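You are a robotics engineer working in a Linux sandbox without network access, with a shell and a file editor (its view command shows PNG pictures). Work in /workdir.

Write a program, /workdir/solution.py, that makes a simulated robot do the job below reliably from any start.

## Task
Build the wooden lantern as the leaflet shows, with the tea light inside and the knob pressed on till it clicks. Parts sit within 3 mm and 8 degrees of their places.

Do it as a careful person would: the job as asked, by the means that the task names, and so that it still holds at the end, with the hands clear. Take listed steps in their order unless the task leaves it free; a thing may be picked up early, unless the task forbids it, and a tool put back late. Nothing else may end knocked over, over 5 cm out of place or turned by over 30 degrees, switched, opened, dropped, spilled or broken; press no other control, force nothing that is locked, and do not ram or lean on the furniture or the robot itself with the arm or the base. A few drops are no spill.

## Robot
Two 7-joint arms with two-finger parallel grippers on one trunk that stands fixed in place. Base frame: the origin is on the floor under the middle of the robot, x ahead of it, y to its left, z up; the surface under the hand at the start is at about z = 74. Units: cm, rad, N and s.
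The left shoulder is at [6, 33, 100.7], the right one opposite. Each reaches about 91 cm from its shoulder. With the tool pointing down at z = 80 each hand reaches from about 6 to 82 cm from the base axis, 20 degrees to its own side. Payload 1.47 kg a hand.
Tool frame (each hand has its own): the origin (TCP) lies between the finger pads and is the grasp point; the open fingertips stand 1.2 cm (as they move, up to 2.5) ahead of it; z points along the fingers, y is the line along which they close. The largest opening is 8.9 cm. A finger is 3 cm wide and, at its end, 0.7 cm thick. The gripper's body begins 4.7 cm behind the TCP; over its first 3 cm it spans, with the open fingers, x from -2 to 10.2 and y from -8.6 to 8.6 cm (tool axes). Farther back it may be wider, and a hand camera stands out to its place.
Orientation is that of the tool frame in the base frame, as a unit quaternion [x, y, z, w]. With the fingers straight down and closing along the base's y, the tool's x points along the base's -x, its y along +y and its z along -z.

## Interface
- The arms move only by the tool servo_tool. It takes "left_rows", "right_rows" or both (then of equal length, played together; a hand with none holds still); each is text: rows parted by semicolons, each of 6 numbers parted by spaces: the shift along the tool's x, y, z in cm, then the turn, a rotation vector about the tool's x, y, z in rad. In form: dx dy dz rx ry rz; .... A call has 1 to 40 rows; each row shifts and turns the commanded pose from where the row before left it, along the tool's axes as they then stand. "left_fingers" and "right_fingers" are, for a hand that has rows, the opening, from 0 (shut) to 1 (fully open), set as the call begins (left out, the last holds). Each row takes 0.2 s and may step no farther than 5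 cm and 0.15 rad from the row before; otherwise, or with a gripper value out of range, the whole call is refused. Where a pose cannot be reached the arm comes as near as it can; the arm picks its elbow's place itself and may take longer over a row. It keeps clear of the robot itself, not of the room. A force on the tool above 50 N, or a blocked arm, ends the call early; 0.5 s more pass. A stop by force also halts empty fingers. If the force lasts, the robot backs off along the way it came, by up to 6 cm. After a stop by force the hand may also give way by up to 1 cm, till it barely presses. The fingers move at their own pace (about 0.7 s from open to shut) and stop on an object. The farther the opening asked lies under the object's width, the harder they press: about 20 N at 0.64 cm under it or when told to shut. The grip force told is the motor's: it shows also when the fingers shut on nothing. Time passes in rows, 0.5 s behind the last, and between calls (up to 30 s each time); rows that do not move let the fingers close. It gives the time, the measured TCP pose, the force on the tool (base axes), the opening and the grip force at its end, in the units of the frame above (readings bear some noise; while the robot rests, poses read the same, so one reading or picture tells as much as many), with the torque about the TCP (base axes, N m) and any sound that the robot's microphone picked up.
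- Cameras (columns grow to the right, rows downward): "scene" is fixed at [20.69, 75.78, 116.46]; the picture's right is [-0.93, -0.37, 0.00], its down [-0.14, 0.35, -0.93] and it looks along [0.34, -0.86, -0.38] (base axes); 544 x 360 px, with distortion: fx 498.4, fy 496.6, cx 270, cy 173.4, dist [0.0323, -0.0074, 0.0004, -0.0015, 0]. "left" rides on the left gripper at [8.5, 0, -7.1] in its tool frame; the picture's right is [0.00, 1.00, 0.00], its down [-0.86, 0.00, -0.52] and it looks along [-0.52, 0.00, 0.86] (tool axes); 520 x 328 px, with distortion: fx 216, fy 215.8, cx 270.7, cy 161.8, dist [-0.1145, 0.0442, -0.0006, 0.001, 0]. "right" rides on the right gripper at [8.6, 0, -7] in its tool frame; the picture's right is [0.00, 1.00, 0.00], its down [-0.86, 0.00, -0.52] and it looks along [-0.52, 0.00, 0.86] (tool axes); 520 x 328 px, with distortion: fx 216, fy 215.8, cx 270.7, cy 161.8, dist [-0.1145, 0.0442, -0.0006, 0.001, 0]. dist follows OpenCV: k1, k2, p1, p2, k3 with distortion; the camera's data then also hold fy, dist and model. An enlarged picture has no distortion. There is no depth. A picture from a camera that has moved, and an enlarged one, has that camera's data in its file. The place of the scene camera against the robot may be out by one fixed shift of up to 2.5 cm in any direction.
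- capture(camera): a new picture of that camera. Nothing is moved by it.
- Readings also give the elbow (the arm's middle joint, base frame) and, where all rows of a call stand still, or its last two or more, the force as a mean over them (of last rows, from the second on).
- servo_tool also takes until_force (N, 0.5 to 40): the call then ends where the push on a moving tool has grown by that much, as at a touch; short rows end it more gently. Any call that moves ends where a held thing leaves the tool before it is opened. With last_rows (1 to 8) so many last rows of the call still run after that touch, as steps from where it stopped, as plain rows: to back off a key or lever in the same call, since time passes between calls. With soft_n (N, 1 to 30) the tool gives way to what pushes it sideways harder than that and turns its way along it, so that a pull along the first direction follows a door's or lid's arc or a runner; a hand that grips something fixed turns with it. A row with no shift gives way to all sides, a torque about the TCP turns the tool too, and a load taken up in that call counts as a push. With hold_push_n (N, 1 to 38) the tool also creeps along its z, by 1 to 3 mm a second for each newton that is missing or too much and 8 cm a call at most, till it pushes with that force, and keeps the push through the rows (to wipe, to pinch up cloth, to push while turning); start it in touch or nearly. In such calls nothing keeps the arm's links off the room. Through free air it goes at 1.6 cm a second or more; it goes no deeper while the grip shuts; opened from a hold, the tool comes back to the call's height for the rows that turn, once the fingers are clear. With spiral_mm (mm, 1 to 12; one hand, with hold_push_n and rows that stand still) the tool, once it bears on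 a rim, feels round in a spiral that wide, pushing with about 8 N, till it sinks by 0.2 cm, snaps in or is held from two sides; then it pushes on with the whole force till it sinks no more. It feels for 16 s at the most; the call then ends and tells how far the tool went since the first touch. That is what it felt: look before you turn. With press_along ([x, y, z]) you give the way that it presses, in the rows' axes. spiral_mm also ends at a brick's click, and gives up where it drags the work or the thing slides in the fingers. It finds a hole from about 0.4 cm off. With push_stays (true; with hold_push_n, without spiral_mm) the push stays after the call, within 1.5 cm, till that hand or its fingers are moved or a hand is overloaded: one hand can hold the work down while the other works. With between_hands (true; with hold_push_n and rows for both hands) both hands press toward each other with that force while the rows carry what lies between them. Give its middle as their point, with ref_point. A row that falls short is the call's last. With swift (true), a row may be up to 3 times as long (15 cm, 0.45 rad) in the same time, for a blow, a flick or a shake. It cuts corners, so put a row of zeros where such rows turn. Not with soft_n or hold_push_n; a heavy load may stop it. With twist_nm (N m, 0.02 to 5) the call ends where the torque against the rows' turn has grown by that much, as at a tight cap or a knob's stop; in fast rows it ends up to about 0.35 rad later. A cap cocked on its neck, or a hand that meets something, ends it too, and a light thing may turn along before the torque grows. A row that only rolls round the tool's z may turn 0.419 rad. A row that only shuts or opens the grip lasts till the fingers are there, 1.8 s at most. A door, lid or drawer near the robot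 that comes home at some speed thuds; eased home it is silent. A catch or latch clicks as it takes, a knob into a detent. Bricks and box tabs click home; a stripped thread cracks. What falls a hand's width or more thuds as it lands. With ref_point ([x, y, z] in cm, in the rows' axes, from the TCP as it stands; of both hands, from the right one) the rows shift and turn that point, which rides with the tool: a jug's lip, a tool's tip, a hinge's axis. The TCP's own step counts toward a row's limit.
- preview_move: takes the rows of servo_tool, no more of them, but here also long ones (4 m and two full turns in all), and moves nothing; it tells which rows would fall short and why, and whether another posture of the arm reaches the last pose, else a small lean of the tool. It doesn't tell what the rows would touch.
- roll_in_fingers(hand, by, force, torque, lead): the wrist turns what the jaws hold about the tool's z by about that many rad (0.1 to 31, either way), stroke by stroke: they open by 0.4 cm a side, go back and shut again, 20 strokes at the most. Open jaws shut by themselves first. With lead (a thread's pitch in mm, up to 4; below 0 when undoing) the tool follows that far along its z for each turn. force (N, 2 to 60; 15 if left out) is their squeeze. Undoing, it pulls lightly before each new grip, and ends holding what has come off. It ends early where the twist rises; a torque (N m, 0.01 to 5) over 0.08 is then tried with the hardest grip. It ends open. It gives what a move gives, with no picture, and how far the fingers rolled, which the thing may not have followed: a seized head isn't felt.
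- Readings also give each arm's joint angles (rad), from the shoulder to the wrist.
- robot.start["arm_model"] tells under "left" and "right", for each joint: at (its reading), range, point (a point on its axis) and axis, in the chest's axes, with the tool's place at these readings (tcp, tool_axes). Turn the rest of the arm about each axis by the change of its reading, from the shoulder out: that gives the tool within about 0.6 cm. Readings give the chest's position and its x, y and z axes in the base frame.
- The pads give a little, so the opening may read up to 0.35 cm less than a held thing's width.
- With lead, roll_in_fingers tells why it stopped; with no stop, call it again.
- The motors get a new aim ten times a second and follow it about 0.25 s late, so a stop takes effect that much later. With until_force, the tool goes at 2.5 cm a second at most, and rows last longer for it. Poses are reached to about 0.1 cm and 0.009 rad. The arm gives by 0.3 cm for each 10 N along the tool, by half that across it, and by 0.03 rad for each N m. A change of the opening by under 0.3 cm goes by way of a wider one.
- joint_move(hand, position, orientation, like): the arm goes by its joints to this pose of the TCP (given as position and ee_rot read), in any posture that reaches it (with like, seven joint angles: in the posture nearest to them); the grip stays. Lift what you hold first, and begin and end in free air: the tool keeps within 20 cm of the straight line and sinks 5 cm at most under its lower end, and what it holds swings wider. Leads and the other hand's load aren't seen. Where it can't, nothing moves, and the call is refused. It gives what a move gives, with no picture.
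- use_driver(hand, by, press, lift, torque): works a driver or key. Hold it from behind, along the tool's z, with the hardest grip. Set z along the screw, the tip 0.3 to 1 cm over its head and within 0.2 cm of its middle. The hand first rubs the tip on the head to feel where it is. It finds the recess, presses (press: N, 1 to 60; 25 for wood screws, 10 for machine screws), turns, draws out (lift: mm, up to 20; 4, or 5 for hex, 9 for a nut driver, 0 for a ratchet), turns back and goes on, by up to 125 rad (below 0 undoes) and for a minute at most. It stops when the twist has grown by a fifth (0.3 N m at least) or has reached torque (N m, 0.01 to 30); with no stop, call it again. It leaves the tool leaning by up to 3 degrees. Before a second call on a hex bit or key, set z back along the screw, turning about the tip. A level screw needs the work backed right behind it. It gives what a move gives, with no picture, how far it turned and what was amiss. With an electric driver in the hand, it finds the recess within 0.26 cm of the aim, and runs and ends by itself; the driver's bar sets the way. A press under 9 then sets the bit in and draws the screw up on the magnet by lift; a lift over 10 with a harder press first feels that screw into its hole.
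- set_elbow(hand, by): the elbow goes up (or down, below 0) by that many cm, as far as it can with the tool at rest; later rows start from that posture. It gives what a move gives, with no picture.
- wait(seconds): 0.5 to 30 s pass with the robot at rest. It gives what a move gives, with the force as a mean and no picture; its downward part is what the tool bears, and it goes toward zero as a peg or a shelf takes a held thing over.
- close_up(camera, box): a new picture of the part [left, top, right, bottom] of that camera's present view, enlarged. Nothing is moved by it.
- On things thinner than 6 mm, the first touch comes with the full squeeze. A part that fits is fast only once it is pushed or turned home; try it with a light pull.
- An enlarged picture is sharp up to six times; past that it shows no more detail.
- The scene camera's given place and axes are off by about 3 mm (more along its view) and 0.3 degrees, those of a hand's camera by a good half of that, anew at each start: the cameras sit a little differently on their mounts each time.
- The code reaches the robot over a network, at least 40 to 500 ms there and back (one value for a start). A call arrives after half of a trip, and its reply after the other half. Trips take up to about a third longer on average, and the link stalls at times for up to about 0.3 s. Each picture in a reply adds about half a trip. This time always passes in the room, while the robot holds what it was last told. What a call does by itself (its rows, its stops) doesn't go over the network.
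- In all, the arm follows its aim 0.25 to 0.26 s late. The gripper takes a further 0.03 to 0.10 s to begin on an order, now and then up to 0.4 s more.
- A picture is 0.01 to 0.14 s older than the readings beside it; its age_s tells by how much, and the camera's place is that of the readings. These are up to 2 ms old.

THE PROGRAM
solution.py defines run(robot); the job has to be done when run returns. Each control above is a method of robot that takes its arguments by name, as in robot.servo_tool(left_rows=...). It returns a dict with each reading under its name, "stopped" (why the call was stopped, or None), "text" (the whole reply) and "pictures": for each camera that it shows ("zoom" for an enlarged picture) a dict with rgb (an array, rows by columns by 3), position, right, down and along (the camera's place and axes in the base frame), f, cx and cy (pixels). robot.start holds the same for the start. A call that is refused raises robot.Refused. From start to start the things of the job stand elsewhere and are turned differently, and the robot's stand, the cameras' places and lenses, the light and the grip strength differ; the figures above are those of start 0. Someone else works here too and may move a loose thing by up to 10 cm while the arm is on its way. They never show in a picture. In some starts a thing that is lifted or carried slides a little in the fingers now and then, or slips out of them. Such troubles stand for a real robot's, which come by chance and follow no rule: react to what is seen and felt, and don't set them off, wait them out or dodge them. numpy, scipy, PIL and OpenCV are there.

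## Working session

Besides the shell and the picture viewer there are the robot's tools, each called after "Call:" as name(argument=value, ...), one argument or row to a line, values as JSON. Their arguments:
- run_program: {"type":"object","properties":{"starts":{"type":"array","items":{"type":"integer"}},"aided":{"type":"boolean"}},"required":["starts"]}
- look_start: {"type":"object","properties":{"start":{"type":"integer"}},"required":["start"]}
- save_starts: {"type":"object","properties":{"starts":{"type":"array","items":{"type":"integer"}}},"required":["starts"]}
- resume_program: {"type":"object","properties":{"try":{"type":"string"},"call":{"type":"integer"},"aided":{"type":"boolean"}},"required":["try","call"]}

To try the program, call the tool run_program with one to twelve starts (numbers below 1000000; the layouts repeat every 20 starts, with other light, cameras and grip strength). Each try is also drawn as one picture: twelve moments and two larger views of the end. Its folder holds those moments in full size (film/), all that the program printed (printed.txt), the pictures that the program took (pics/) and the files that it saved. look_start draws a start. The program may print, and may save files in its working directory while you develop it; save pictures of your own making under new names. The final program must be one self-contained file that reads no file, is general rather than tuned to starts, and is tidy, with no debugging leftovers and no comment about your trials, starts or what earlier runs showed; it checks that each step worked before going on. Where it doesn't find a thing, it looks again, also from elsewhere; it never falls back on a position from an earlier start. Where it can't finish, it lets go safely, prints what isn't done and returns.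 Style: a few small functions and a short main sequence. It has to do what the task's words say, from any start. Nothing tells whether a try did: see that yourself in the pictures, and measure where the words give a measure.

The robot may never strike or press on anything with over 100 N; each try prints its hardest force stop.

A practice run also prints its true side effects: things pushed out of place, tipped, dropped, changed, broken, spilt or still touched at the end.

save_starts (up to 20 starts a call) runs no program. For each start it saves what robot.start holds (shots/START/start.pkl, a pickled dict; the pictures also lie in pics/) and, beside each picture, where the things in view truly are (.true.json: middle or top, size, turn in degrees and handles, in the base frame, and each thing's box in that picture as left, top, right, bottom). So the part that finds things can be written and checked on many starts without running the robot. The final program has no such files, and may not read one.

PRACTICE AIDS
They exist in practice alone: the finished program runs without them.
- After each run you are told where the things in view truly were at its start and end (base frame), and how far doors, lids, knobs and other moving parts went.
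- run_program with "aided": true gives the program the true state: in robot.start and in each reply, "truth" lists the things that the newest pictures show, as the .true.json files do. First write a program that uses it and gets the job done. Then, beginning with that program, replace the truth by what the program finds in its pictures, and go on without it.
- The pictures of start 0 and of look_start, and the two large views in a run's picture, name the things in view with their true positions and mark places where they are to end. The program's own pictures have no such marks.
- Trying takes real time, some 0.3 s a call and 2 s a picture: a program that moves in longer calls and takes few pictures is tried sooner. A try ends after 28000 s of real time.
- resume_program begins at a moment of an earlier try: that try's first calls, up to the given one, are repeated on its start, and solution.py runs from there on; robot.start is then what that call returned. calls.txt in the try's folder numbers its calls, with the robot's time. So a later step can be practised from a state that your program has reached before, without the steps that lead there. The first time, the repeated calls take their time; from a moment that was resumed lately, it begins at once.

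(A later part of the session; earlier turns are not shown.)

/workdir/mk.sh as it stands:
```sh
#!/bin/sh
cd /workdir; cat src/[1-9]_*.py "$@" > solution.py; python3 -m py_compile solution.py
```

```bash
cd /workdir; tail -60 runs/038_start81/log.txt | cut -c1-200; cat dev/res.py | head -40 | cut -c1-200; cat dev/mkres.py
```

```text
[1124]  fit#41 call 173 take panel l s=1.00 d=[ 0.02 -0.02 -0.03] [-0.  -0.1 -0.2] at [68.98  9.2  74.81] tilt 95 err [0.08 0.2  0.01] tyaw -118.0 ttilt 95
[1142]   stop 180 set_down/transfer/transfer [41.26, 31.45, 77.22] [0.2, 0.6, 0.3] stopped in row 14 (left hand): the force on the tool changed by as much as was asked; the commanded pose now lies on 
[1156]  fit#42 call 186 examine panel l s=0.98 d=[-0.02  0.19 -0.38] [-1.5 -0.8  0.9] at [41.24 29.77 75.03] tilt 91 err [-0.06  0.17 -0.07] tyaw 1.0 ttilt 90
[1166]  fit#43 call 190 refit_lantern base l s=0.77 d=[0.01 0.01 0.01] [-0.  -0.1  0.1] at [55.27 -1.24 75.78] tilt 0 err [ 0.07  0.16 -0.02] tyaw -93.0 ttilt 0
[1166] plan panel l w7.3 cost 53 seat pick [41 34 77] yaw 91 lean -53 [  36   28   39   65 -156] put [49 -1 89] yaw -3 lean 38 [  38  -44   42   25 -105] call 190
[1175]  fit#44 call 193 take panel l s=1.00 d=[ 0.07 -0.05 -0.01] [-0.1 -0.  -0. ] at [41.31 29.72 75.07] tilt 90 err [ 0.01  0.12 -0.03] tyaw 1.0 ttilt 90
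[1193]  fit#45 call 202 take_aim panel l s=0.99 d=[ 0.19  0.07 -0.68] [ 0.  -1.2  0. ] at [51.21 -1.01 93.48] tilt 1 err [ 0.01  0.09 -0.12] tyaw -93.0 ttilt 2 of 6 first 0.61
[1193]  fit#46 call 202 take_aim base l s=0.70 d=[-0.03 -0.   -0.01] [0.1 0.  0.5] at [55.24 -1.25 75.77] tilt 0 err [ 0.04  0.15 -0.03] tyaw -93.0 ttilt 0
[1218]  fit#47 call 214 examine panel l s=0.99 d=[ 0.03 -0.05 -0.08] [-1.2  0.1  0.3] at [51.07 -1.13 81.76] tilt 1 err [-0.03  0.07 -0.14] tyaw -92.0 ttilt 0
[1218]  fit#48 call 214 examine base l s=0.89 d=[ 0.01 -0.02  0.  ] [-0.   0.1 -0.4] at [55.25 -1.26 75.77] tilt 0 err [ 0.05  0.14 -0.03] tyaw -93.0 ttilt 0
[1233]  fit#49 call 221 examine post r s=0.82 d=[ 0.   -0.19  0.01] [ 0.   0.1 -0.1] at [59.26 -5.85 81.91] tilt 0 err [ 0.06 -0.05  0.01] tyaw -93.0 ttilt 0
[1233]  fit#50 call 221 examine base r s=0.88 d=[ 0.02 -0.16  0.02] [0.1 0.1 0. ] at [55.27 -1.42 75.79] tilt 0 err [ 0.07 -0.02 -0.01] tyaw -93.0 ttilt 0
[1243]  fit#51 call 226 examine panel r s=0.95 d=[-0.   -0.18 -0.03] [-1.6  0.1 -0.1] at [59.48 -1.8  81.83] tilt 2 err [-0.02 -0.2  -0.07] tyaw -93.0 ttilt 0
[1243]  fit#52 call 226 examine base r s=0.91 d=[-0.    0.    0.02] [ 0.  -0.  -0.2] at [55.27 -1.42 75.81] tilt 0 err [ 0.07 -0.02  0.01] tyaw -93.0 ttilt 0
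[1253]  fit#53 call 231 examine panel r s=0.97 d=[ 0.1  -0.09 -0.09] [-0.5 -0.  -0. ] at [55.17 -5.72 81.78] tilt 0 err [ 0.07 -0.12 -0.12] tyaw -3.0 ttilt 0
[1253]  fit#54 call 231 examine base r s=0.89 d=[ 0.02  0.   -0.  ] [ 0.1 -0.   0.2] at [55.29 -1.42 75.8 ] tilt 0 err [ 0.09 -0.02  0.  ] tyaw -93.0 ttilt 0
[1264]  fit#55 call 235 examine post r s=0.87 d=[-0.01  0.   -0.01] [-0.1  0.  -0.2] at [59.67  2.57 81.93] tilt 0 err [ 0.07 -0.03  0.03] tyaw -93.0 ttilt 0
[1264]  fit#56 call 235 examine base r s=0.80 d=[-0.03 -0.01 -0.01] [-0.2 -0.  -0. ] at [55.26 -1.43 75.8 ] tilt 0 err [ 0.06 -0.03 -0.  ] tyaw -93.0 ttilt 0
[1274]  fit#57 call 240 examine post r s=0.81 d=[ 0.03 -0.01  0.03] [ 0.1 -0.  -0.5] at [50.91 -5.44 81.95] tilt 0 err [ 0.01 -0.04  0.05] tyaw -93.0 ttilt 0
[1274]  fit#58 call 240 examine base r s=0.92 d=[ 0.03  0.02 -0.01] [0.2 0.1 0.1] at [55.3  -1.41 75.78] tilt 0 err [ 0.1  -0.01 -0.02] tyaw -93.0 ttilt 0
[1284]  fit#59 call 245 examine post r s=0.96 d=[0.   0.   0.03] [-0.1 -0.1 -0.5] at [51.3   2.95 81.96] tilt 0 err [ 0.1  -0.05  0.06] tyaw -93.0 ttilt 0
[1284]  fit#60 call 245 examine base r s=0.92 d=[ 0.02 -0.04  0.02] [-0.3  0.  -0.2] at [55.31 -1.45 75.8 ] tilt 0 err [ 0.11 -0.05  0.  ] tyaw -93.0 ttilt 0
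[1294]  fit#61 call 250 examine panel r s=0.96 d=[ 0.05 -0.01 -0.09] [ 0.  -0.2  0.1] at [55.58  2.74 81.78] tilt 0 err [ 0.08 -0.06 -0.12] tyaw -3.0 ttilt 0
[1294]  fit#62 call 250 examine base r s=0.84 d=[-0.01  0.02 -0.02] [ 0.2 -0.1  0.1] at [55.31 -1.43 75.79] tilt 0 err [ 0.11 -0.03 -0.01] tyaw -93.0 ttilt 0
[1305]  fit#63 call 255 examine panel r s=0.99 d=[-0.   -0.06 -0.11] [-0.7  0.   0.5] at [51.11 -1.31 81.76] tilt 1 err [ 0.01 -0.11 -0.14] tyaw -92.0 ttilt 0
[1305]  fit#64 call 255 examine base r s=0.91 d=[-0.02  0.01  0.  ] [0.  0.  0.2] at [55.29 -1.43 75.79] tilt 0 err [ 0.09 -0.03 -0.01] tyaw -93.0 ttilt 0
[1305] go_over 9 -> 9
[1315]  fit#65 call 260 examine frame r s=0.83 d=[-0.22 -0.15 -0.02] [ 0.   0.  -0.9] at [ 58.58 -17.55  75.48] tilt 0 err [ 0.08 -0.05 -0.02] tyaw -86.0 ttilt 0
[1315] plan frame r w3.0 cost 1 seat pick [ 59 -22  78] yaw 184 lean -0 [46 12  0 39 -8] put [55 -6 90] yaw 178 lean 0 [ 51  29   0  58 -31] call 260
[1320]  fit#66 call 263 take frame r s=0.67 d=[-0.13 -0.01 -0.01] [ 0.1 -0.   0. ] at [ 58.45 -17.56  75.51] tilt 0 err [-0.05 -0.06  0.01] tyaw -86.0 ttilt 0
[1335]  fit#67 call 272 take_aim frame r s=0.89 d=[ 0.1  -0.07  0.02] [0.4 0.2 0.1] at [55.37 -1.65 90.66] tilt 1 err [ 0.07 -0.05 -0.04] tyaw -92.0 ttilt 0
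[1335]  fit#68 call 272 take_aim base r s=0.88 d=[ 0.03 -0.01  0.  ] [ 0.  -0.  -0.3] at [55.32 -1.43 75.79] tilt 0 err [ 0.12 -0.03 -0.01] tyaw -93.0 ttilt 0
[1357]  fit#69 call 284 examine frame r s=0.94 d=[-0.03  0.02  0.02] [-0.4  0.1  0.2] at [55.3  -1.44 87.75] tilt 0 err [-0.   -0.04 -0.05] tyaw -93.0 ttilt 0
[1357]  fit#70 call 284 examine base r s=0.85 d=[-0.03  0.05  0.  ] [-0.  -0.   0.2] at [55.29 -1.38 75.79] tilt 0 err [-0.01  0.02 -0.01] tyaw -93.0 ttilt 0
[1367]  fit#71 call 289 examine roof r s=0.93 d=[-0.31 -0.77 -0.18] [13.1  0.6 -4. ] at [ 45.89 -38.57  77.82] tilt 13 err [ 0.09 -0.07  0.02] tyaw -64.0 ttilt 13
[1367] plan roof r w3.0 cost 3 seat pick [ 46 -39  81] yaw 116 lean 11 [ 34 -14  13  40 -37] put [55 -1 94] yaw 177 lean 0 [ 54  33   0  66 -35] call 289
[1373]  fit#72 call 292 take roof r s=0.99 d=[-0.05  0.06  0.01] [ 0.  -0.  -0.2] at [ 45.85 -38.51  77.83] tilt 12 err [ 0.05 -0.01  0.03] tyaw -64.0 ttilt 13
[1386]   stop 300 cross/travel/enter [47.14, -33.13, 86.27] [-0.7, 0.8, 0.1] stopped in row 7 (right hand): the held thing left the tool; the commanded pose is now the measured one
[1389] PRINT Trying again: the roof slipped out of the fingers
[1398]  fit#73 call 306 examine roof r s=0.05 d=[ 0.19 -0.16  0.16] [-7.  -4.1 -3.5] at [ 47.32 -32.72  83.31] tilt 5 err [2.32 6.68 5.61] tyaw -63.0 ttilt 11
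[1415]  fit#74 call 315 identify roof r s=0.95 d=[ 0.02 -0.68  0.55] [11.4 -0.2  0.5] at [ 45.07 -39.59  77.71] tilt 11 err [ 0.07 -0.19  0.01] tyaw -63.0 ttilt 11 of 8 first 0.95
[1415] identify roof near [ 47.13 -32.56  83.15] s=0.95 at [ 45.07 -39.59  77.71] z [-0.   -0.2   0.98] err [ 0.07 -0.19  0.01] tyaw -63.0 ttilt 11 cpu 5
[1433]  fit#75 call 320 examine roof r s=0.86 d=[-0.02  0.11  0.01] [-0.6  0.3  0. ] at [ 45.05 -39.49  77.72] tilt 11 err [ 0.05 -0.09  0.02] tyaw -63.0 ttilt 11
[1442]  fit#76 call 324 refit_lantern base r s=0.91 d=[ 0.   -0.04  0.06] [0.2 0.1 0. ] at [55.29 -1.42 75.84] tilt 0 err [-0.01 -0.02  0.04] tyaw -93.0 ttilt 0
[1442] plan roof r w3.0 cost 4 seat pick [ 45 -40  81] yaw -64 lean -3 [ 32 -12   5  32 133] put [55 -1 94] yaw 177 lean 8 [ 57  31   3  77 -32] call 324
[1450]  fit#77 call 327 take roof r s=0.82 d=[ 0.04 -0.02  0.  ] [ 0.  -0.  -0.1] at [ 45.09 -39.51  77.67] tilt 11 err [ 0.09 -0.11 -0.03] tyaw -63.0 ttilt 11
[1465]  fit#78 call 335 take_aim roof r s=0.83 d=[-0.01 -0.06 -0.6 ] [0.1 2.9 0.1] at [55.45 -1.64 92.83] tilt 3 err [ 0.05 -0.04  0.03] tyaw 178.0 ttilt 3
[1465]  fit#79 call 335 take_aim base r s=0.83 d=[0.07 0.04 0.  ] [ 0.  -0.1 -0.3] at [55.36 -1.38 75.84] tilt 0 err [0.06 0.02 0.04] tyaw -93.0 ttilt 0
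[1488]  fit#80 call 349 examine roof r s=0.99 d=[ 0.06  0.11 -0.02] [-0.2  0.1  0. ] at [55.41 -1.32 90.72] tilt 0 err [ 0.01 -0.02  0.02] tyaw 177.0 ttilt 0
[1488]  fit#81 call 349 examine base r s=0.92 d=[-0.03 -0.    0.01] [-0.2  0.1  0.2] at [55.32 -1.38 75.85] tilt 0 err [0.02 0.02 0.05] tyaw -93.0 ttilt 0
[1499]  fit#82 call 354 examine knob r s=1.00 d=[ 0.01 -0.01 -0.02] [-0.7  0.3 -0.7] at [ 38.19 -23.16  76.18] tilt 1 err [ 0.09 -0.06 -0.02] tyaw -88.0 ttilt 0 of 20 first 1.00
[1499] plan knob r w2.48 cost 0 seat pick [ 38 -23  78] yaw 206 lean -0 [26 17  0 25  9] put [55 -1 96] yaw 217 lean 0 [55 33  0 69  5] call 354
[1508]  fit#83 call 357 take knob r s=0.99 d=[0.02 0.03 0.  ] [-0.   0.   0.1] at [ 38.2  -23.13  76.19] tilt 0 err [ 0.1  -0.03 -0.01] tyaw -88.0 ttilt 0
[1521]  fit#84 call 364 take_aim knob r s=0.97 d=[-0.05 -0.08  0.02] [-0.4  0.5  0. ] at [55.3  -1.43 96.88] tilt 1 err [-0.   -0.03 -0.12] tyaw -78.0 ttilt 0
[1521]  fit#85 call 364 take_aim base r s=0.87 d=[0.01 0.05 0.  ] [-0.   0.1 -0.1] at [55.34 -1.33 75.85] tilt 0 err [0.04 0.07 0.05] tyaw -93.0 ttilt 0
[1531]   SOUND snap 370 press_home/seat_load/transfer
[1544]  fit#86 call 377 examine knob r s=1.00 d=[ 0.05 -0.05 -0.1 ] [ 0.2 -1.2  0.6] at [55.44 -1.35 94.05] tilt 1 err [ 0.04 -0.05 -0.05] tyaw -78.0 ttilt 0 of 20 first 1.00
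[1544]  fit#87 call 377 examine base r s=1.00 d=[ 0.02 -0.09  0.01] [-0.1  0.   0.2] at [55.35 -1.42 75.86] tilt 0 err [ 0.05 -0.02  0.06] tyaw -93.0 ttilt 0
[1544] PRINT The lantern is built.
[1552] end real 1018 cpu 135


import base64
_S = pickle.loads(base64.b64decode(b'gASVpk8AAAAAAAB9lCiMAW6UTTMBjAhmaXh0dXJlc5RdlCiMAJSMFm51bXB5Ll9jb3JlLm11bHRpYXJyYXmUjAxfcmVjb25zdHJ1Y3SUk5SMBW51bXB5lIwHbmRhcnJheZSTlEsAhZRDAWKUh5RSlChLAUsISwOGlGg
_cook = lambda raw: [Solid(c, p, pl.astype(float)) for c, p, pl in raw]
_run2 = run
def run(robot):
    class R:
        def __getattr__(s, n): return getattr(robot, n)
    r = R(); r.start = dict(_S['start'], **robot.start)
    r.start['pictures'] = {c: robot.capture(camera=c)['pictures'][c] for c in ('left', 'right')}
    _run2(r)
def prepare(b):
    global steps
    b.fixtures, b.board, b.upset = _cook(_S['fixtures']), _S['board'], True
    b.parts = [Part(k, T) for k, T, sh in _S['parts']]; b.lantern = next(p for p in b.parts if p.kind == 'base')
    have = [s.points.mean(axis=0) for s in _cook(next(sh for k, T, sh in _S['parts'] if sh))]
    L = steps(b.lantern); steps = lambda l: L
    for k in L:
        for T in L[k]:
            if any(norm(SHAPES[k][0].moved(T).points.mean(axis=0) - h) < 0.05 for h in have):
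                p = Part(k, b.lantern.pose @ T); b.parts.append(p); b.fasten(p, T)
    for a, m in zip(b.arms, _S['mounts']):
        a.mount_error, a.wall = m, b.board[1, 3] - HALF_BENCH
    b.arm = max(b.arms, key=lambda a: norm(a.aim[:3, 3] - a.rest[:3, 3]))
    log('restored', [p.kind for p in b.built], [p.kind for p in b.parts])
# usage: mkres.py run n [put_off-of-on-lantern] -> dev/res.py, restores the bench as it was at the plan of call n
from off import *
import base64
run,n=sys.argv[1],int(sys.argv[2]); s=next(s for s in records(run,'states') if s['n']==n)
st=pickle.load(open(f"/workdir/shots/{int(run.split('start')[1])%20}/start.pkl",'rb'))
s['start']={k:st[k] for k in ('arm_model','chest position')}
open('/workdir/dev/res.py','w').write(f'''

import base64
_S = pickle.loads(base64.b64decode({base64.b64encode(pickle.dumps(s))!r}))
_cook = lambda raw: [Solid(c, p, pl.astype(float)) for c, p, pl in raw]
_run2 = run
def run(robot):
    class R:
        def __getattr__(s, n): return getattr(robot, n)
    r = R(); r.start = dict(_S['start'], **robot.start)
    r.start['pictures'] = {{c: robot.capture(camera=c)['pictures'][c] for c in ('left', 'right')}}
    _run2(r)
def prepare(b):
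    global steps
    b.fixtures, b.board, b.upset = _cook(_S['fixtures']), _S['board'], True
    b.parts = [Part(k, T) for k, T, sh in _S['parts']]; b.lantern = next(p for p in b.parts if p.kind == 'base')
    have = [s.points.mean(axis=0) for s in _cook(next(sh for k, T, sh in _S['parts'] if sh))]
    L = steps(b.lantern); steps = lambda l: L
    for k in L:
        for T in L[k]:
            if any(norm(SHAPES[k][0].moved(T).points.mean(axis=0) - h) < 0.05 for h in have):
                p = Part(k, b.lantern.pose @ T); b.parts.append(p); b.fasten(p, T)
    for a, m in zip(b.arms, _S['mounts']):
        a.mount_error, a.wall = m, b.board[1, 3] - HALF_BENCH
    b.arm = max(b.arms, key=lambda a: norm(a.aim[:3, 3] - a.rest[:3, 3]))
    log('restored', [p.kind for p in b.built], [p.kind for p in b.parts])
''')
```

```bash
cd /workdir; grep -n "plan" runs/037_start81/log.txt | cut -c1-160 | tail -30
```

```text
7:[133] plan tea light l w3.8 cost 2 seat pick [41 17 78] yaw 46 lean 0 [  31  -25    0   28 -108] put [55 -2 79] yaw 140 lean -0 [ 52 -35   0  48  -5] call 57
14:[190] plan post l w1.8 cost 1 seat pick [47 28 86] yaw 180 lean -0 [36 -7  0 44  7] put [59 -6 87] yaw 180 lean -0 [ 59 -36   0  65  36] call 86
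21:[259] plan post l w1.8 cost 1 seat pick [52 28 86] yaw 180 lean 0 [40 -6  0 46  6] put [59  3 87] yaw 180 lean -0 [ 54 -30   0  59  30] call 120
28:[314] plan post l w1.8 cost 1 seat pick [57 28 86] yaw 180 lean 0 [45 -5  0 49  5] put [51 -6 87] yaw 180 lean 0 [ 52 -41   0  56  41] call 149
35:[374] plan post l w1.8 cost 0 seat pick [62 28 86] yaw 180 lean 0 [50 -5  0 53  5] put [51  3 87] yaw 180 lean -0 [ 47 -34   0  52  34] call 179
42:[429] plan panel l w0.4 cost 7 seat pick [49 16 85] yaw 90 lean -0 [ 40 -21   0  45 -69] put [59 -1 87] yaw 90 lean -0 [ 57 -33   0  62 -58] call 206
49:[485] plan panel l w0.4 cost 6 seat pick [53 16 85] yaw 90 lean -0 [ 43 -20   0  47 -70] put [55 -5 87] yaw 180 lean -0 [ 56 -38   0  60  38] call 234
61:[596] plan panel l w0.4 cost 7 seat pick [57 16 85] yaw 90 lean -0 [ 47 -18   0  50 -72] put [55 -5 87] yaw 179 lean -0 [ 56 -38   0  60  37] call 272
68:[668] plan panel l w0.4 cost 3 seat pick [61 16 85] yaw 90 lean -0 [ 51 -17   0  53 -73] put [51 -1 87] yaw 90 lean 0 [ 50 -38   0  54 -53] call 307
78:[742] plan panel l w7.3 cost 121 rest pick [55  8 79] yaw 268 lean 23 [ 54 -16  23  69  89] put [41 32 77] yaw 270 lean 8 [28  1 10 27 77] call 348
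83:[828] plan panel l w7.3 cost 70 seat pick [41 25 77] yaw -90 lean -45 [ 38 -33  32  63 153] put [55  5 89] yaw 268 lean 45 [ 46 -16  45  53  68] call 370
94:[949] plan panel l w0.4 cost 3 seat pick [56  3 90] yaw 175 lean 2 [ 52 -30   2  61  24] put [55  3 87] yaw 178 lean -0 [ 51 -31   0  55  29] call 409
100:[1015] plan panel l w0.4 cost 5 seat pick [55  4 87] yaw 176 lean 0 [ 50 -29   4  52  23] put [55  3 87] yaw 177 lean 0 [ 51 -31   0  56  28] call 429
125:[1221] plan post r w0 cost 229 rest pick [54 -5 90] yaw 180 lean 0 [ 50  31   0  57 -31] put [49 -5 90] yaw 180 lean 0 [ 46  34   0  54 -34] call 510
132:[1314] plan post l w0 cost 233 rest pick [52 -6 90] yaw 150 lean -20 [ 46 -41   5  30  16] put [48 -4 90] yaw 150 lean -20 [ 41 -42   6  27  18] call 540
173:[1933] plan post l w0 cost 234 rest pick [55  5 90] yaw 150 lean 0 [ 51 -30   0  58   0] put [51  7 90] yaw 150 lean 0 [ 46 -30   0  55   0] call 766
```

```bash
cd /workdir/dev; python3 mkres.py 037_start81 510 && cd .. && ./mk.sh dev/hook.py dev/res.py; sed -n 100,130p runs/037_start81/log.txt | cut -c1-190
```

```text
[1015] plan panel l w0.4 cost 5 seat pick [55  4 87] yaw 176 lean 0 [ 50 -29   4  52  23] put [55  3 87] yaw 177 lean 0 [ 51 -31   0  56  28] call 429
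[1049]  fit#80 call 432 take panel l s=0.90 d=[-0.04  0.01  0.  ] [ 0. -0. -0.] at [55.39  3.5  81.75] tilt 5 err [-0.01  0.2  -0.15] tyaw -4.0 ttilt 5
[1061]  fit#81 call 439 take_aim panel l s=0.88 d=[0.05 0.19 0.07] [-0.1 -0.1 -0. ] at [55.52  3.15 94.26] tilt 0 err [ 0.02  0.15 -0.04] tyaw -3.0 ttilt 0
[1061]  fit#82 call 439 take_aim base l s=0.58 d=[0.02 0.13 0.01] [-0.   0.  -0.2] at [55.18 -1.1  75.81] tilt 0 err [0.08 0.1  0.01] tyaw -93.0 ttilt 0
[1087]  fit#83 call 451 examine panel l s=0.83 d=[-0.01 -0.09 -0.08] [0.  0.5 1.2] at [55.4   3.01 81.8 ] tilt 1 err [-0.1   0.11 -0.1 ] tyaw -2.0 ttilt 0
[1087]  fit#84 call 451 examine base l s=0.58 d=[-0.44  0.52  0.02] [ 0.   0.1 -7. ] at [54.74 -0.58 75.84] tilt 0 err [0.04 0.12 0.04] tyaw -100.0 ttilt 0
[1103]  fit#85 call 458 examine post r s=0.19 d=[-0.42 -0.49  0.11] [2.4 7.2 4.4] at [58.74 -5.99 82.05] tilt 8 err [ 0.74 -0.09  0.05] tyaw -100.0 ttilt 4
[1112]  fit#86 call 462 examine post r s=0.91 d=[ 0.03 -0.23 -0.01] [ 0.1 -0.  -3.9] at [59.63  2.65 81.92] tilt 0 err [ 0.03 -0.05  0.02] tyaw -97.0 ttilt 0
[1112]  fit#87 call 462 examine base r s=0.51 d=[-0.42  0.37 -0.01] [-0.   0.3 -7.1] at [54.76 -0.73 75.81] tilt 0 err [ 0.06 -0.03  0.01] tyaw -100.0 ttilt 0
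[1122]  fit#88 call 467 examine post r s=0.15 d=[-0.49  0.33  0.03] [ 3.8  8.8 10.8] at [50.29 -4.73 81.98] tilt 10 err [ 0.49 -0.23 -0.02] tyaw -100.0 ttilt 5
[1132]  fit#89 call 472 examine post r s=0.27 d=[0.2  0.82 0.33] [ 2.7  0.2 -5.5] at [51.41  4.14 82.26] tilt 3 err [ 0.01 -0.66  0.26] tyaw -100.0 ttilt 6
[1141]  fit#90 call 477 examine panel r s=0.95 d=[-0.37  0.23 -0.06] [-0.5  0.2 -7.1] at [59.01 -1.08 81.83] tilt 1 err [ 0.11  0.42 -0.07] tyaw -100.0 ttilt 0
[1141]  fit#91 call 477 examine base r s=0.54 d=[-0.44  0.41 -0.  ] [ 0.2 -0.  -7.2] at [54.75 -0.69 75.81] tilt 0 err [0.05 0.01 0.01] tyaw -100.0 ttilt 0
[1151]  fit#92 call 482 examine panel r s=0.74 d=[-0.03 -0.15 -0.06] [ 4.2 -0.5 -6.3] at [54.94 -5.44 81.83] tilt 4 err [ 0.94 -0.24 -0.07] tyaw -9.0 ttilt 4
[1151]  fit#93 call 482 examine base r s=0.58 d=[-0.42  0.46 -0.01] [ 0.1  0.1 -6.9] at [54.76 -0.63 75.81] tilt 0 err [0.06 0.07 0.01] tyaw -100.0 ttilt 0
[1161]  fit#94 call 487 examine panel r s=0.84 d=[-0.28  0.63  0.44] [ 3.6  0.  -8.8] at [50.72 -0.24 82.33] tilt 4 err [0.12 0.06 0.03] tyaw -102.0 ttilt 2
[1161]  fit#95 call 487 examine base r s=0.47 d=[ 0.06 -0.25 -0.01] [0.  0.  0.4] at [55.24 -1.34 75.8 ] tilt 0 err [ 0.54 -0.64  0.  ] tyaw -100.0 ttilt 0
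[1171]  fit#96 call 492 examine panel r s=0.82 d=[ 0.3  -0.24  0.04] [ 0.1 -0.3  1.1] at [55.71  2.86 81.92] tilt 0 err [ 0.21 -0.04  0.02] tyaw -2.0 ttilt 0
[1171]  fit#97 call 492 examine base r s=0.81 d=[-0.42  0.39  0.  ] [ 0.1 -0.  -7.3] at [54.76 -0.7  75.81] tilt 0 err [ 0.06 -0.    0.01] tyaw -100.0 ttilt 0
[1171] go_over 9 -> 2
[1180]  fit#98 call 496 examine post r s=0.19 d=[-0.52  0.32 -0.01] [ 3.6  7.9 10.3] at [50.26 -4.74 81.93] tilt 9 err [ 0.46 -0.24 -0.07] tyaw -100.0 ttilt 5
[1198]  fit#99 call 506 identify post r s=0.63 d=[ 0.29  0.55 -0.58] [  5.    2.9 -87.5] at [49.82 -4.53 82.01] tilt 5 err [ 0.02 -0.03  0.01] tyaw -100.0 ttilt 5 of 27 first 0.60
[1198] identify post near [50.77 -5.06 81.95] s=0.63 at [49.82 -4.53 82.01] z [-0.02 -0.09  1.  ] err [ 0.02 -0.03  0.01] tyaw -100.0 ttilt 5 cpu 12
[1221]  fit#100 call 510 examine post r s=0.84 d=[-0.01 -0.07 -0.07] [-0.4  0.5  0.2] at [49.81 -4.6  81.94] tilt 5 err [ 0.01 -0.1  -0.06] tyaw -100.0 ttilt 5
[1221]  fit#101 call 510 examine base r s=0.90 d=[ 0.03  0.08 -0.01] [ 0.  -0.   0.3] at [54.79 -0.62 75.8 ] tilt 0 err [0.09 0.08 0.  ] tyaw -100.0 ttilt 0
[1221] plan post r w0 cost 229 rest pick [54 -5 90] yaw 180 lean 0 [ 50  31   0  57 -31] put [49 -5 90] yaw 180 lean 0 [ 46  34   0  54 -34] call 510
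[1267]  fit#102 call 521 examine post r s=0.01 d=[-0.27  0.04 -0.  ] [-0.3 -1.7  1.4] at [44.54 -4.58 81.93] tilt 5 err [-4.76 -0.08 -0.17] tyaw -100.0 ttilt 7
[1285]  fit#103 call 531 identify post r s=0.57 d=[0.06 0.37 0.34] [ 2.7 -6.8 31.2] at [49.33 -4.46 82.05] tilt 7 err [ 0.03  0.04 -0.05] tyaw -100.0 ttilt 7 of 21 first 0.42
[1285] identify post near [44.81 -4.62 81.93] s=0.57 at [49.33 -4.46 82.05] z [-0.1  -0.08  0.99] err [ 0.03  0.04 -0.05] tyaw -100.0 ttilt 7 cpu 8
[1304]  fit#104 call 535 examine post r s=0.81 d=[-0.04 -0.05 -0.03] [-0.2  0.1  1.5] at [49.29 -4.51 82.02] tilt 7 err [-0.01 -0.01 -0.08] tyaw -100.0 ttilt 7
[1304]  fit#105 call 535 examine base r s=0.87 d=[-0.03  0.02 -0.01] [ 0.  -0.   0.2] at [54.76 -0.6  75.79] tilt 0 err [ 0.06  0.1  -0.01] tyaw -100.0 ttilt 0
```

Call:
resume_program(
  try="037_start81",
  call=510,
  aided=true,
)

```text
start 81: the program ran to its end; ended at 3291 s after 834 calls; force stops 0; side effects: none; picture: runs/039_start81/film.png
truly, at the start (base frame, cm): battery tea light middle [40.6, 16.4, 76.8], turned 54.0 degrees; lantern post middle [47.5, 28.0, 81.3], turned -90.0 degrees; lantern post middle [52.5, 28.0, 81.3], turned -90.0 degrees; lantern post middle [57.5, 28.0, 81.3], turned -90.0 degrees; lantern post middle [62.5, 28.0, 81.3], turned -90.0 degrees; lantern panel middle [49.0, 16.0, 80.1], turned -90.0 degrees; lantern panel middle [53.0, 16.0, 80.1], turned -90.0 degrees; lantern panel middle [57.0, 16.0, 80.1], turned -90.0 degrees; lantern panel middle [61.0, 16.0, 80.1], turned -90.0 degrees; lantern frame middle [58.5, -17.5, 75.5], turned -86.0 degrees; lantern roof middle [45.8, -38.4, 77.9], turned -63.0 degrees; lantern knob middle [38.1, -23.1, 76.2],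 turned -88.0 degrees; lantern base middle [55.0, -1.5, 75.8], turned -90.0 degrees; lantern project board middle [51.0, -1.5, 75.1], turned -90.0 degrees; lantern leaflet middle [84.1, 1.5, 87.3], turned -102.0 degrees
truly, at the end (base frame, cm): battery tea light middle [55.2, -1.2, 78.0], turned 145.0 degrees; lantern post middle [59.2, -5.7, 81.9], turned -94.0 degrees; lantern post middle [59.7, 2.7, 81.9], turned -93.0 degrees; lantern post middle [50.8, -5.2, 81.9], turned -93.0 degrees; lantern post middle [51.3, 3.2, 81.9], turned -93.0 degrees; lantern panel middle [51.1, -1.0, 81.9], turned 87.0 degrees; lantern panel middle [55.0, -5.4, 81.9], turned 177.0 degrees; lantern panel middle [55.6, 2.9, 81.9], turned 176.0 degrees; lantern panel middle [59.4, -1.5, 81.9], turned 87.0 degrees; lantern frame middle [55.3, -1.3, 87.8], turned -93.0 degrees; lantern roof middle [55.3, -1.2, 90.7], turned -3.0 degrees; lantern knob middle [55.3, -1.2, 94.1], turned -47.0 degrees
```

```bash
cd /workdir; grep -E "plan|PRINT|go_over|stop |SOUND|end real" runs/039_start81/log.txt | cut -c1-170; cp -r src src_v10; ./mk.sh; awk 'length>120' solution.py; wc -l solution.py; python3 -m pyflakes solution.py 2>&1 | head
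```

```text
[1296] plan panel r w0.4 cost 147 rest pick [59 -2 87] yaw 267 lean -0 [55 30  0 60 57] put [ 61 -29  83] yaw 180 lean 0 [ 52  20  34  73 -42] call 28
[1394] plan panel r w0.4 cost 137 rest pick [55 -6 87] yaw 179 lean 0 [ 49  27   4  51 -26] put [ 48 -23  83] yaw 45 lean 0 [  49   -2   22   82 -119] call 64
[1489] plan panel r w0.4 cost 134 rest pick [51 -1 88] yaw 268 lean -3 [48 35  2 50 54] put [ 44 -11  83] yaw 45 lean 0 [  45   12   29   74 -126] call 100
[1525]   stop 111 set_down/transfer/transfer [43.95, -11.17, 82.71] [1.1, -0.4, -0.1] stopped in row 14 (right hand): the force on the tool changed by as much as was aske
[1586] plan panel l w0.4 cost 138 rest pick [56  3 87] yaw 178 lean -0 [ 52 -31   0  56  29] put [41 23 83] yaw 180 lean 0 [ 31   7  44  56 -48] call 135
[1676] plan post l w1.8 cost 1 seat pick [51 -6 87] yaw 88 lean 5 [ 55 -43   4  63 -47] put [51 -6 87] yaw 178 lean 0 [ 53 -41   0  57  39] call 169
[1770] go_over 5 -> 5
[1784] PRINT Putting off: the panel is hard to take where it lies
[1801] PRINT Putting off: the panel is hard to take where it lies
[1817] PRINT Putting off: the panel is hard to take where it lies
[1827] PRINT Putting off: the panel is hard to take where it lies
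[1850] plan panel r w7.3 cost 67 seat pick [ 46 -12  77] yaw -42 lean -52 [ 50   9  30  80 151] put [57 -1 89] yaw -3 lean 37 [ 43  36  38  26 107] call 249
[1962] go_over 6 -> 6
[1986] plan panel l w7.3 cost 93 seat pick [41 25 77] yaw 269 lean 30 [30  0 37 38 48] put [55 -3 90] yaw 87 lean -60 [  47  -21   61   57 -118] call 307
[2118] go_over 7 -> 7
[2136] plan panel l w7.3 cost 131 rest pick [ 48 -23  77] yaw 134 lean -8 [ 60 -53   1  49   9] put [41 32 78] yaw 270 lean -7 [ 28  -5  10  27 107] call 368
[2218] plan panel l w7.3 cost 52 seat pick [41 33 77] yaw 270 lean 30 [31 15 32 44 41] put [56  5 90] yaw 87 lean -60 [  46  -11   57   64 -126] call 396
[2241]   stop 406 cross/travel/enter [45.49, 25.16, 85.25] [0.5, -1.0, 1.5] stopped in row 11 (left hand): the held thing left the tool; the commanded pose is now the mea
[2244] PRINT Trying again: the panel slipped out of the fingers
[2295] plan panel l w7.3 cost 109 seat pick [43 30 78] yaw 251 lean 35 [35 12 33 51 24] put [56  5 89] yaw 87 lean -53 [  46  -13   51   58 -120] call 430
[2435] go_over 8 -> 8
[2453] plan panel r w7.3 cost 57 seat pick [ 61 -28  77] yaw 91 lean -53 [  54   23   38   76 -139] put [49 -1 89] yaw -3 lean 37 [38 43 42 29 96] call 498
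[2503]   stop 508 cross/travel/enter [53.64, -11.03, 93.72] [0.1, 0.4, 3.0] stopped in row 29 (right hand): the held thing left the tool; the commanded pose is now the me
[2506] PRINT Trying again: the panel slipped out of the fingers
[2557] plan panel r w7.3 cost 154 rest pick [ 51 -29  77] yaw 243 lean -3 [37  5  4 28 62] put [ 61 -36  77] yaw 270 lean 8 [48 -1  8 41 83] call 533
[2602]   stop 545 set_down/transfer/transfer [61.36, -36.25, 76.92] [-0.9, -0.1, 0.5] stopped in row 13 (right hand): the force on the tool changed by as much as was aske
[2620] plan panel r w7.3 cost 43 seat pick [ 61 -37  77] yaw -89 lean -52 [ 55 -22  38  76 138] put [49 -1 89] yaw -3 lean 37 [38 43 41 29 96] call 555
[2638]   stop 563 cross/travel/enter [59.33, -30.56, 84.5] [0.9, 0.8, 1.4] stopped in row 7 (right hand): the held thing left the tool; the commanded pose is now the meas
[2641] PRINT Trying again: the panel slipped out of the fingers
[2690] plan panel r w7.3 cost 101 seat pick [ 61 -35  77] yaw -89 lean -52 [ 54 -20  39  75 138] put [49 -1 89] yaw -3 lean 37 [38 43 42 29 96] call 587
[2845] go_over 9 -> 9
[2855] plan frame r w3.0 cost 1 seat pick [ 59 -22  78] yaw 185 lean -0 [47 12  0 40 -7] put [55 -6 90] yaw 177 lean 0 [ 51  29   0  58 -32] call 653
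[2908] plan roof r w3.0 cost 3 seat pick [ 46 -39  81] yaw 115 lean 12 [ 35 -14  13  41 -37] put [55 -1 94] yaw 177 lean 0 [ 54  33   0  66 -36] call 682
[2967] plan knob r w2.48 cost 0 seat pick [ 38 -23  78] yaw 206 lean -0 [26 17  0 25  9] put [55 -1 96] yaw 217 lean 0 [55 33  0 69  4] call 714
[2988]   stop 724 cross/travel/enter [44.88, -14.67, 90.69] [-0.8, 1.5, 1.1] stopped in row 10 (right hand): the held thing left the tool; the commanded pose is now the m
[2991] PRINT Trying again: the knob slipped out of the fingers
[3067] PRINT Putting off: the knob is hard to take where it lies
[3089] plan knob r w2.48 cost 151 rest pick [ 41 -20  78] yaw 167 lean 30 [ 42  14  11  64 -17] put [ 61 -34  78] yaw 270 lean -60 [ 54 -21  43  80 140] call 760
[3135]   stop 772 set_down/transfer/transfer [61.32, -34.0, 77.45] [-0.1, 0.2, 0.4] stopped in row 12 (right hand): the force on the tool changed by as much as was asked;
[3163] plan knob r w2.48 cost 65 rest pick [ 61 -32  78] yaw -89 lean 30 [50 12 27 55 56] put [ 61 -34  78] yaw 270 lean -60 [ 54 -21  43  80 140] call 784
[3210]   stop 795 set_down/transfer/transfer [61.43, -34.1, 77.47] [0.0, -0.7, 0.7] stopped in row 14 (right hand): the force on the tool changed by as much as was asked;
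[3238] plan knob r w2.48 cost 0 seat pick [ 61 -33  78] yaw 186 lean -0 [48  0  0 41  6] put [55 -1 96] yaw 217 lean 0 [55 33  0 69  4] call 807
[3271]   SOUND snap 824 press_home/seat_load/transfer
[3283] PRINT The lantern is built.
[3291] end real 1864 cpu 380
1630 solution.py
python3.13: No module named pyflakes
```

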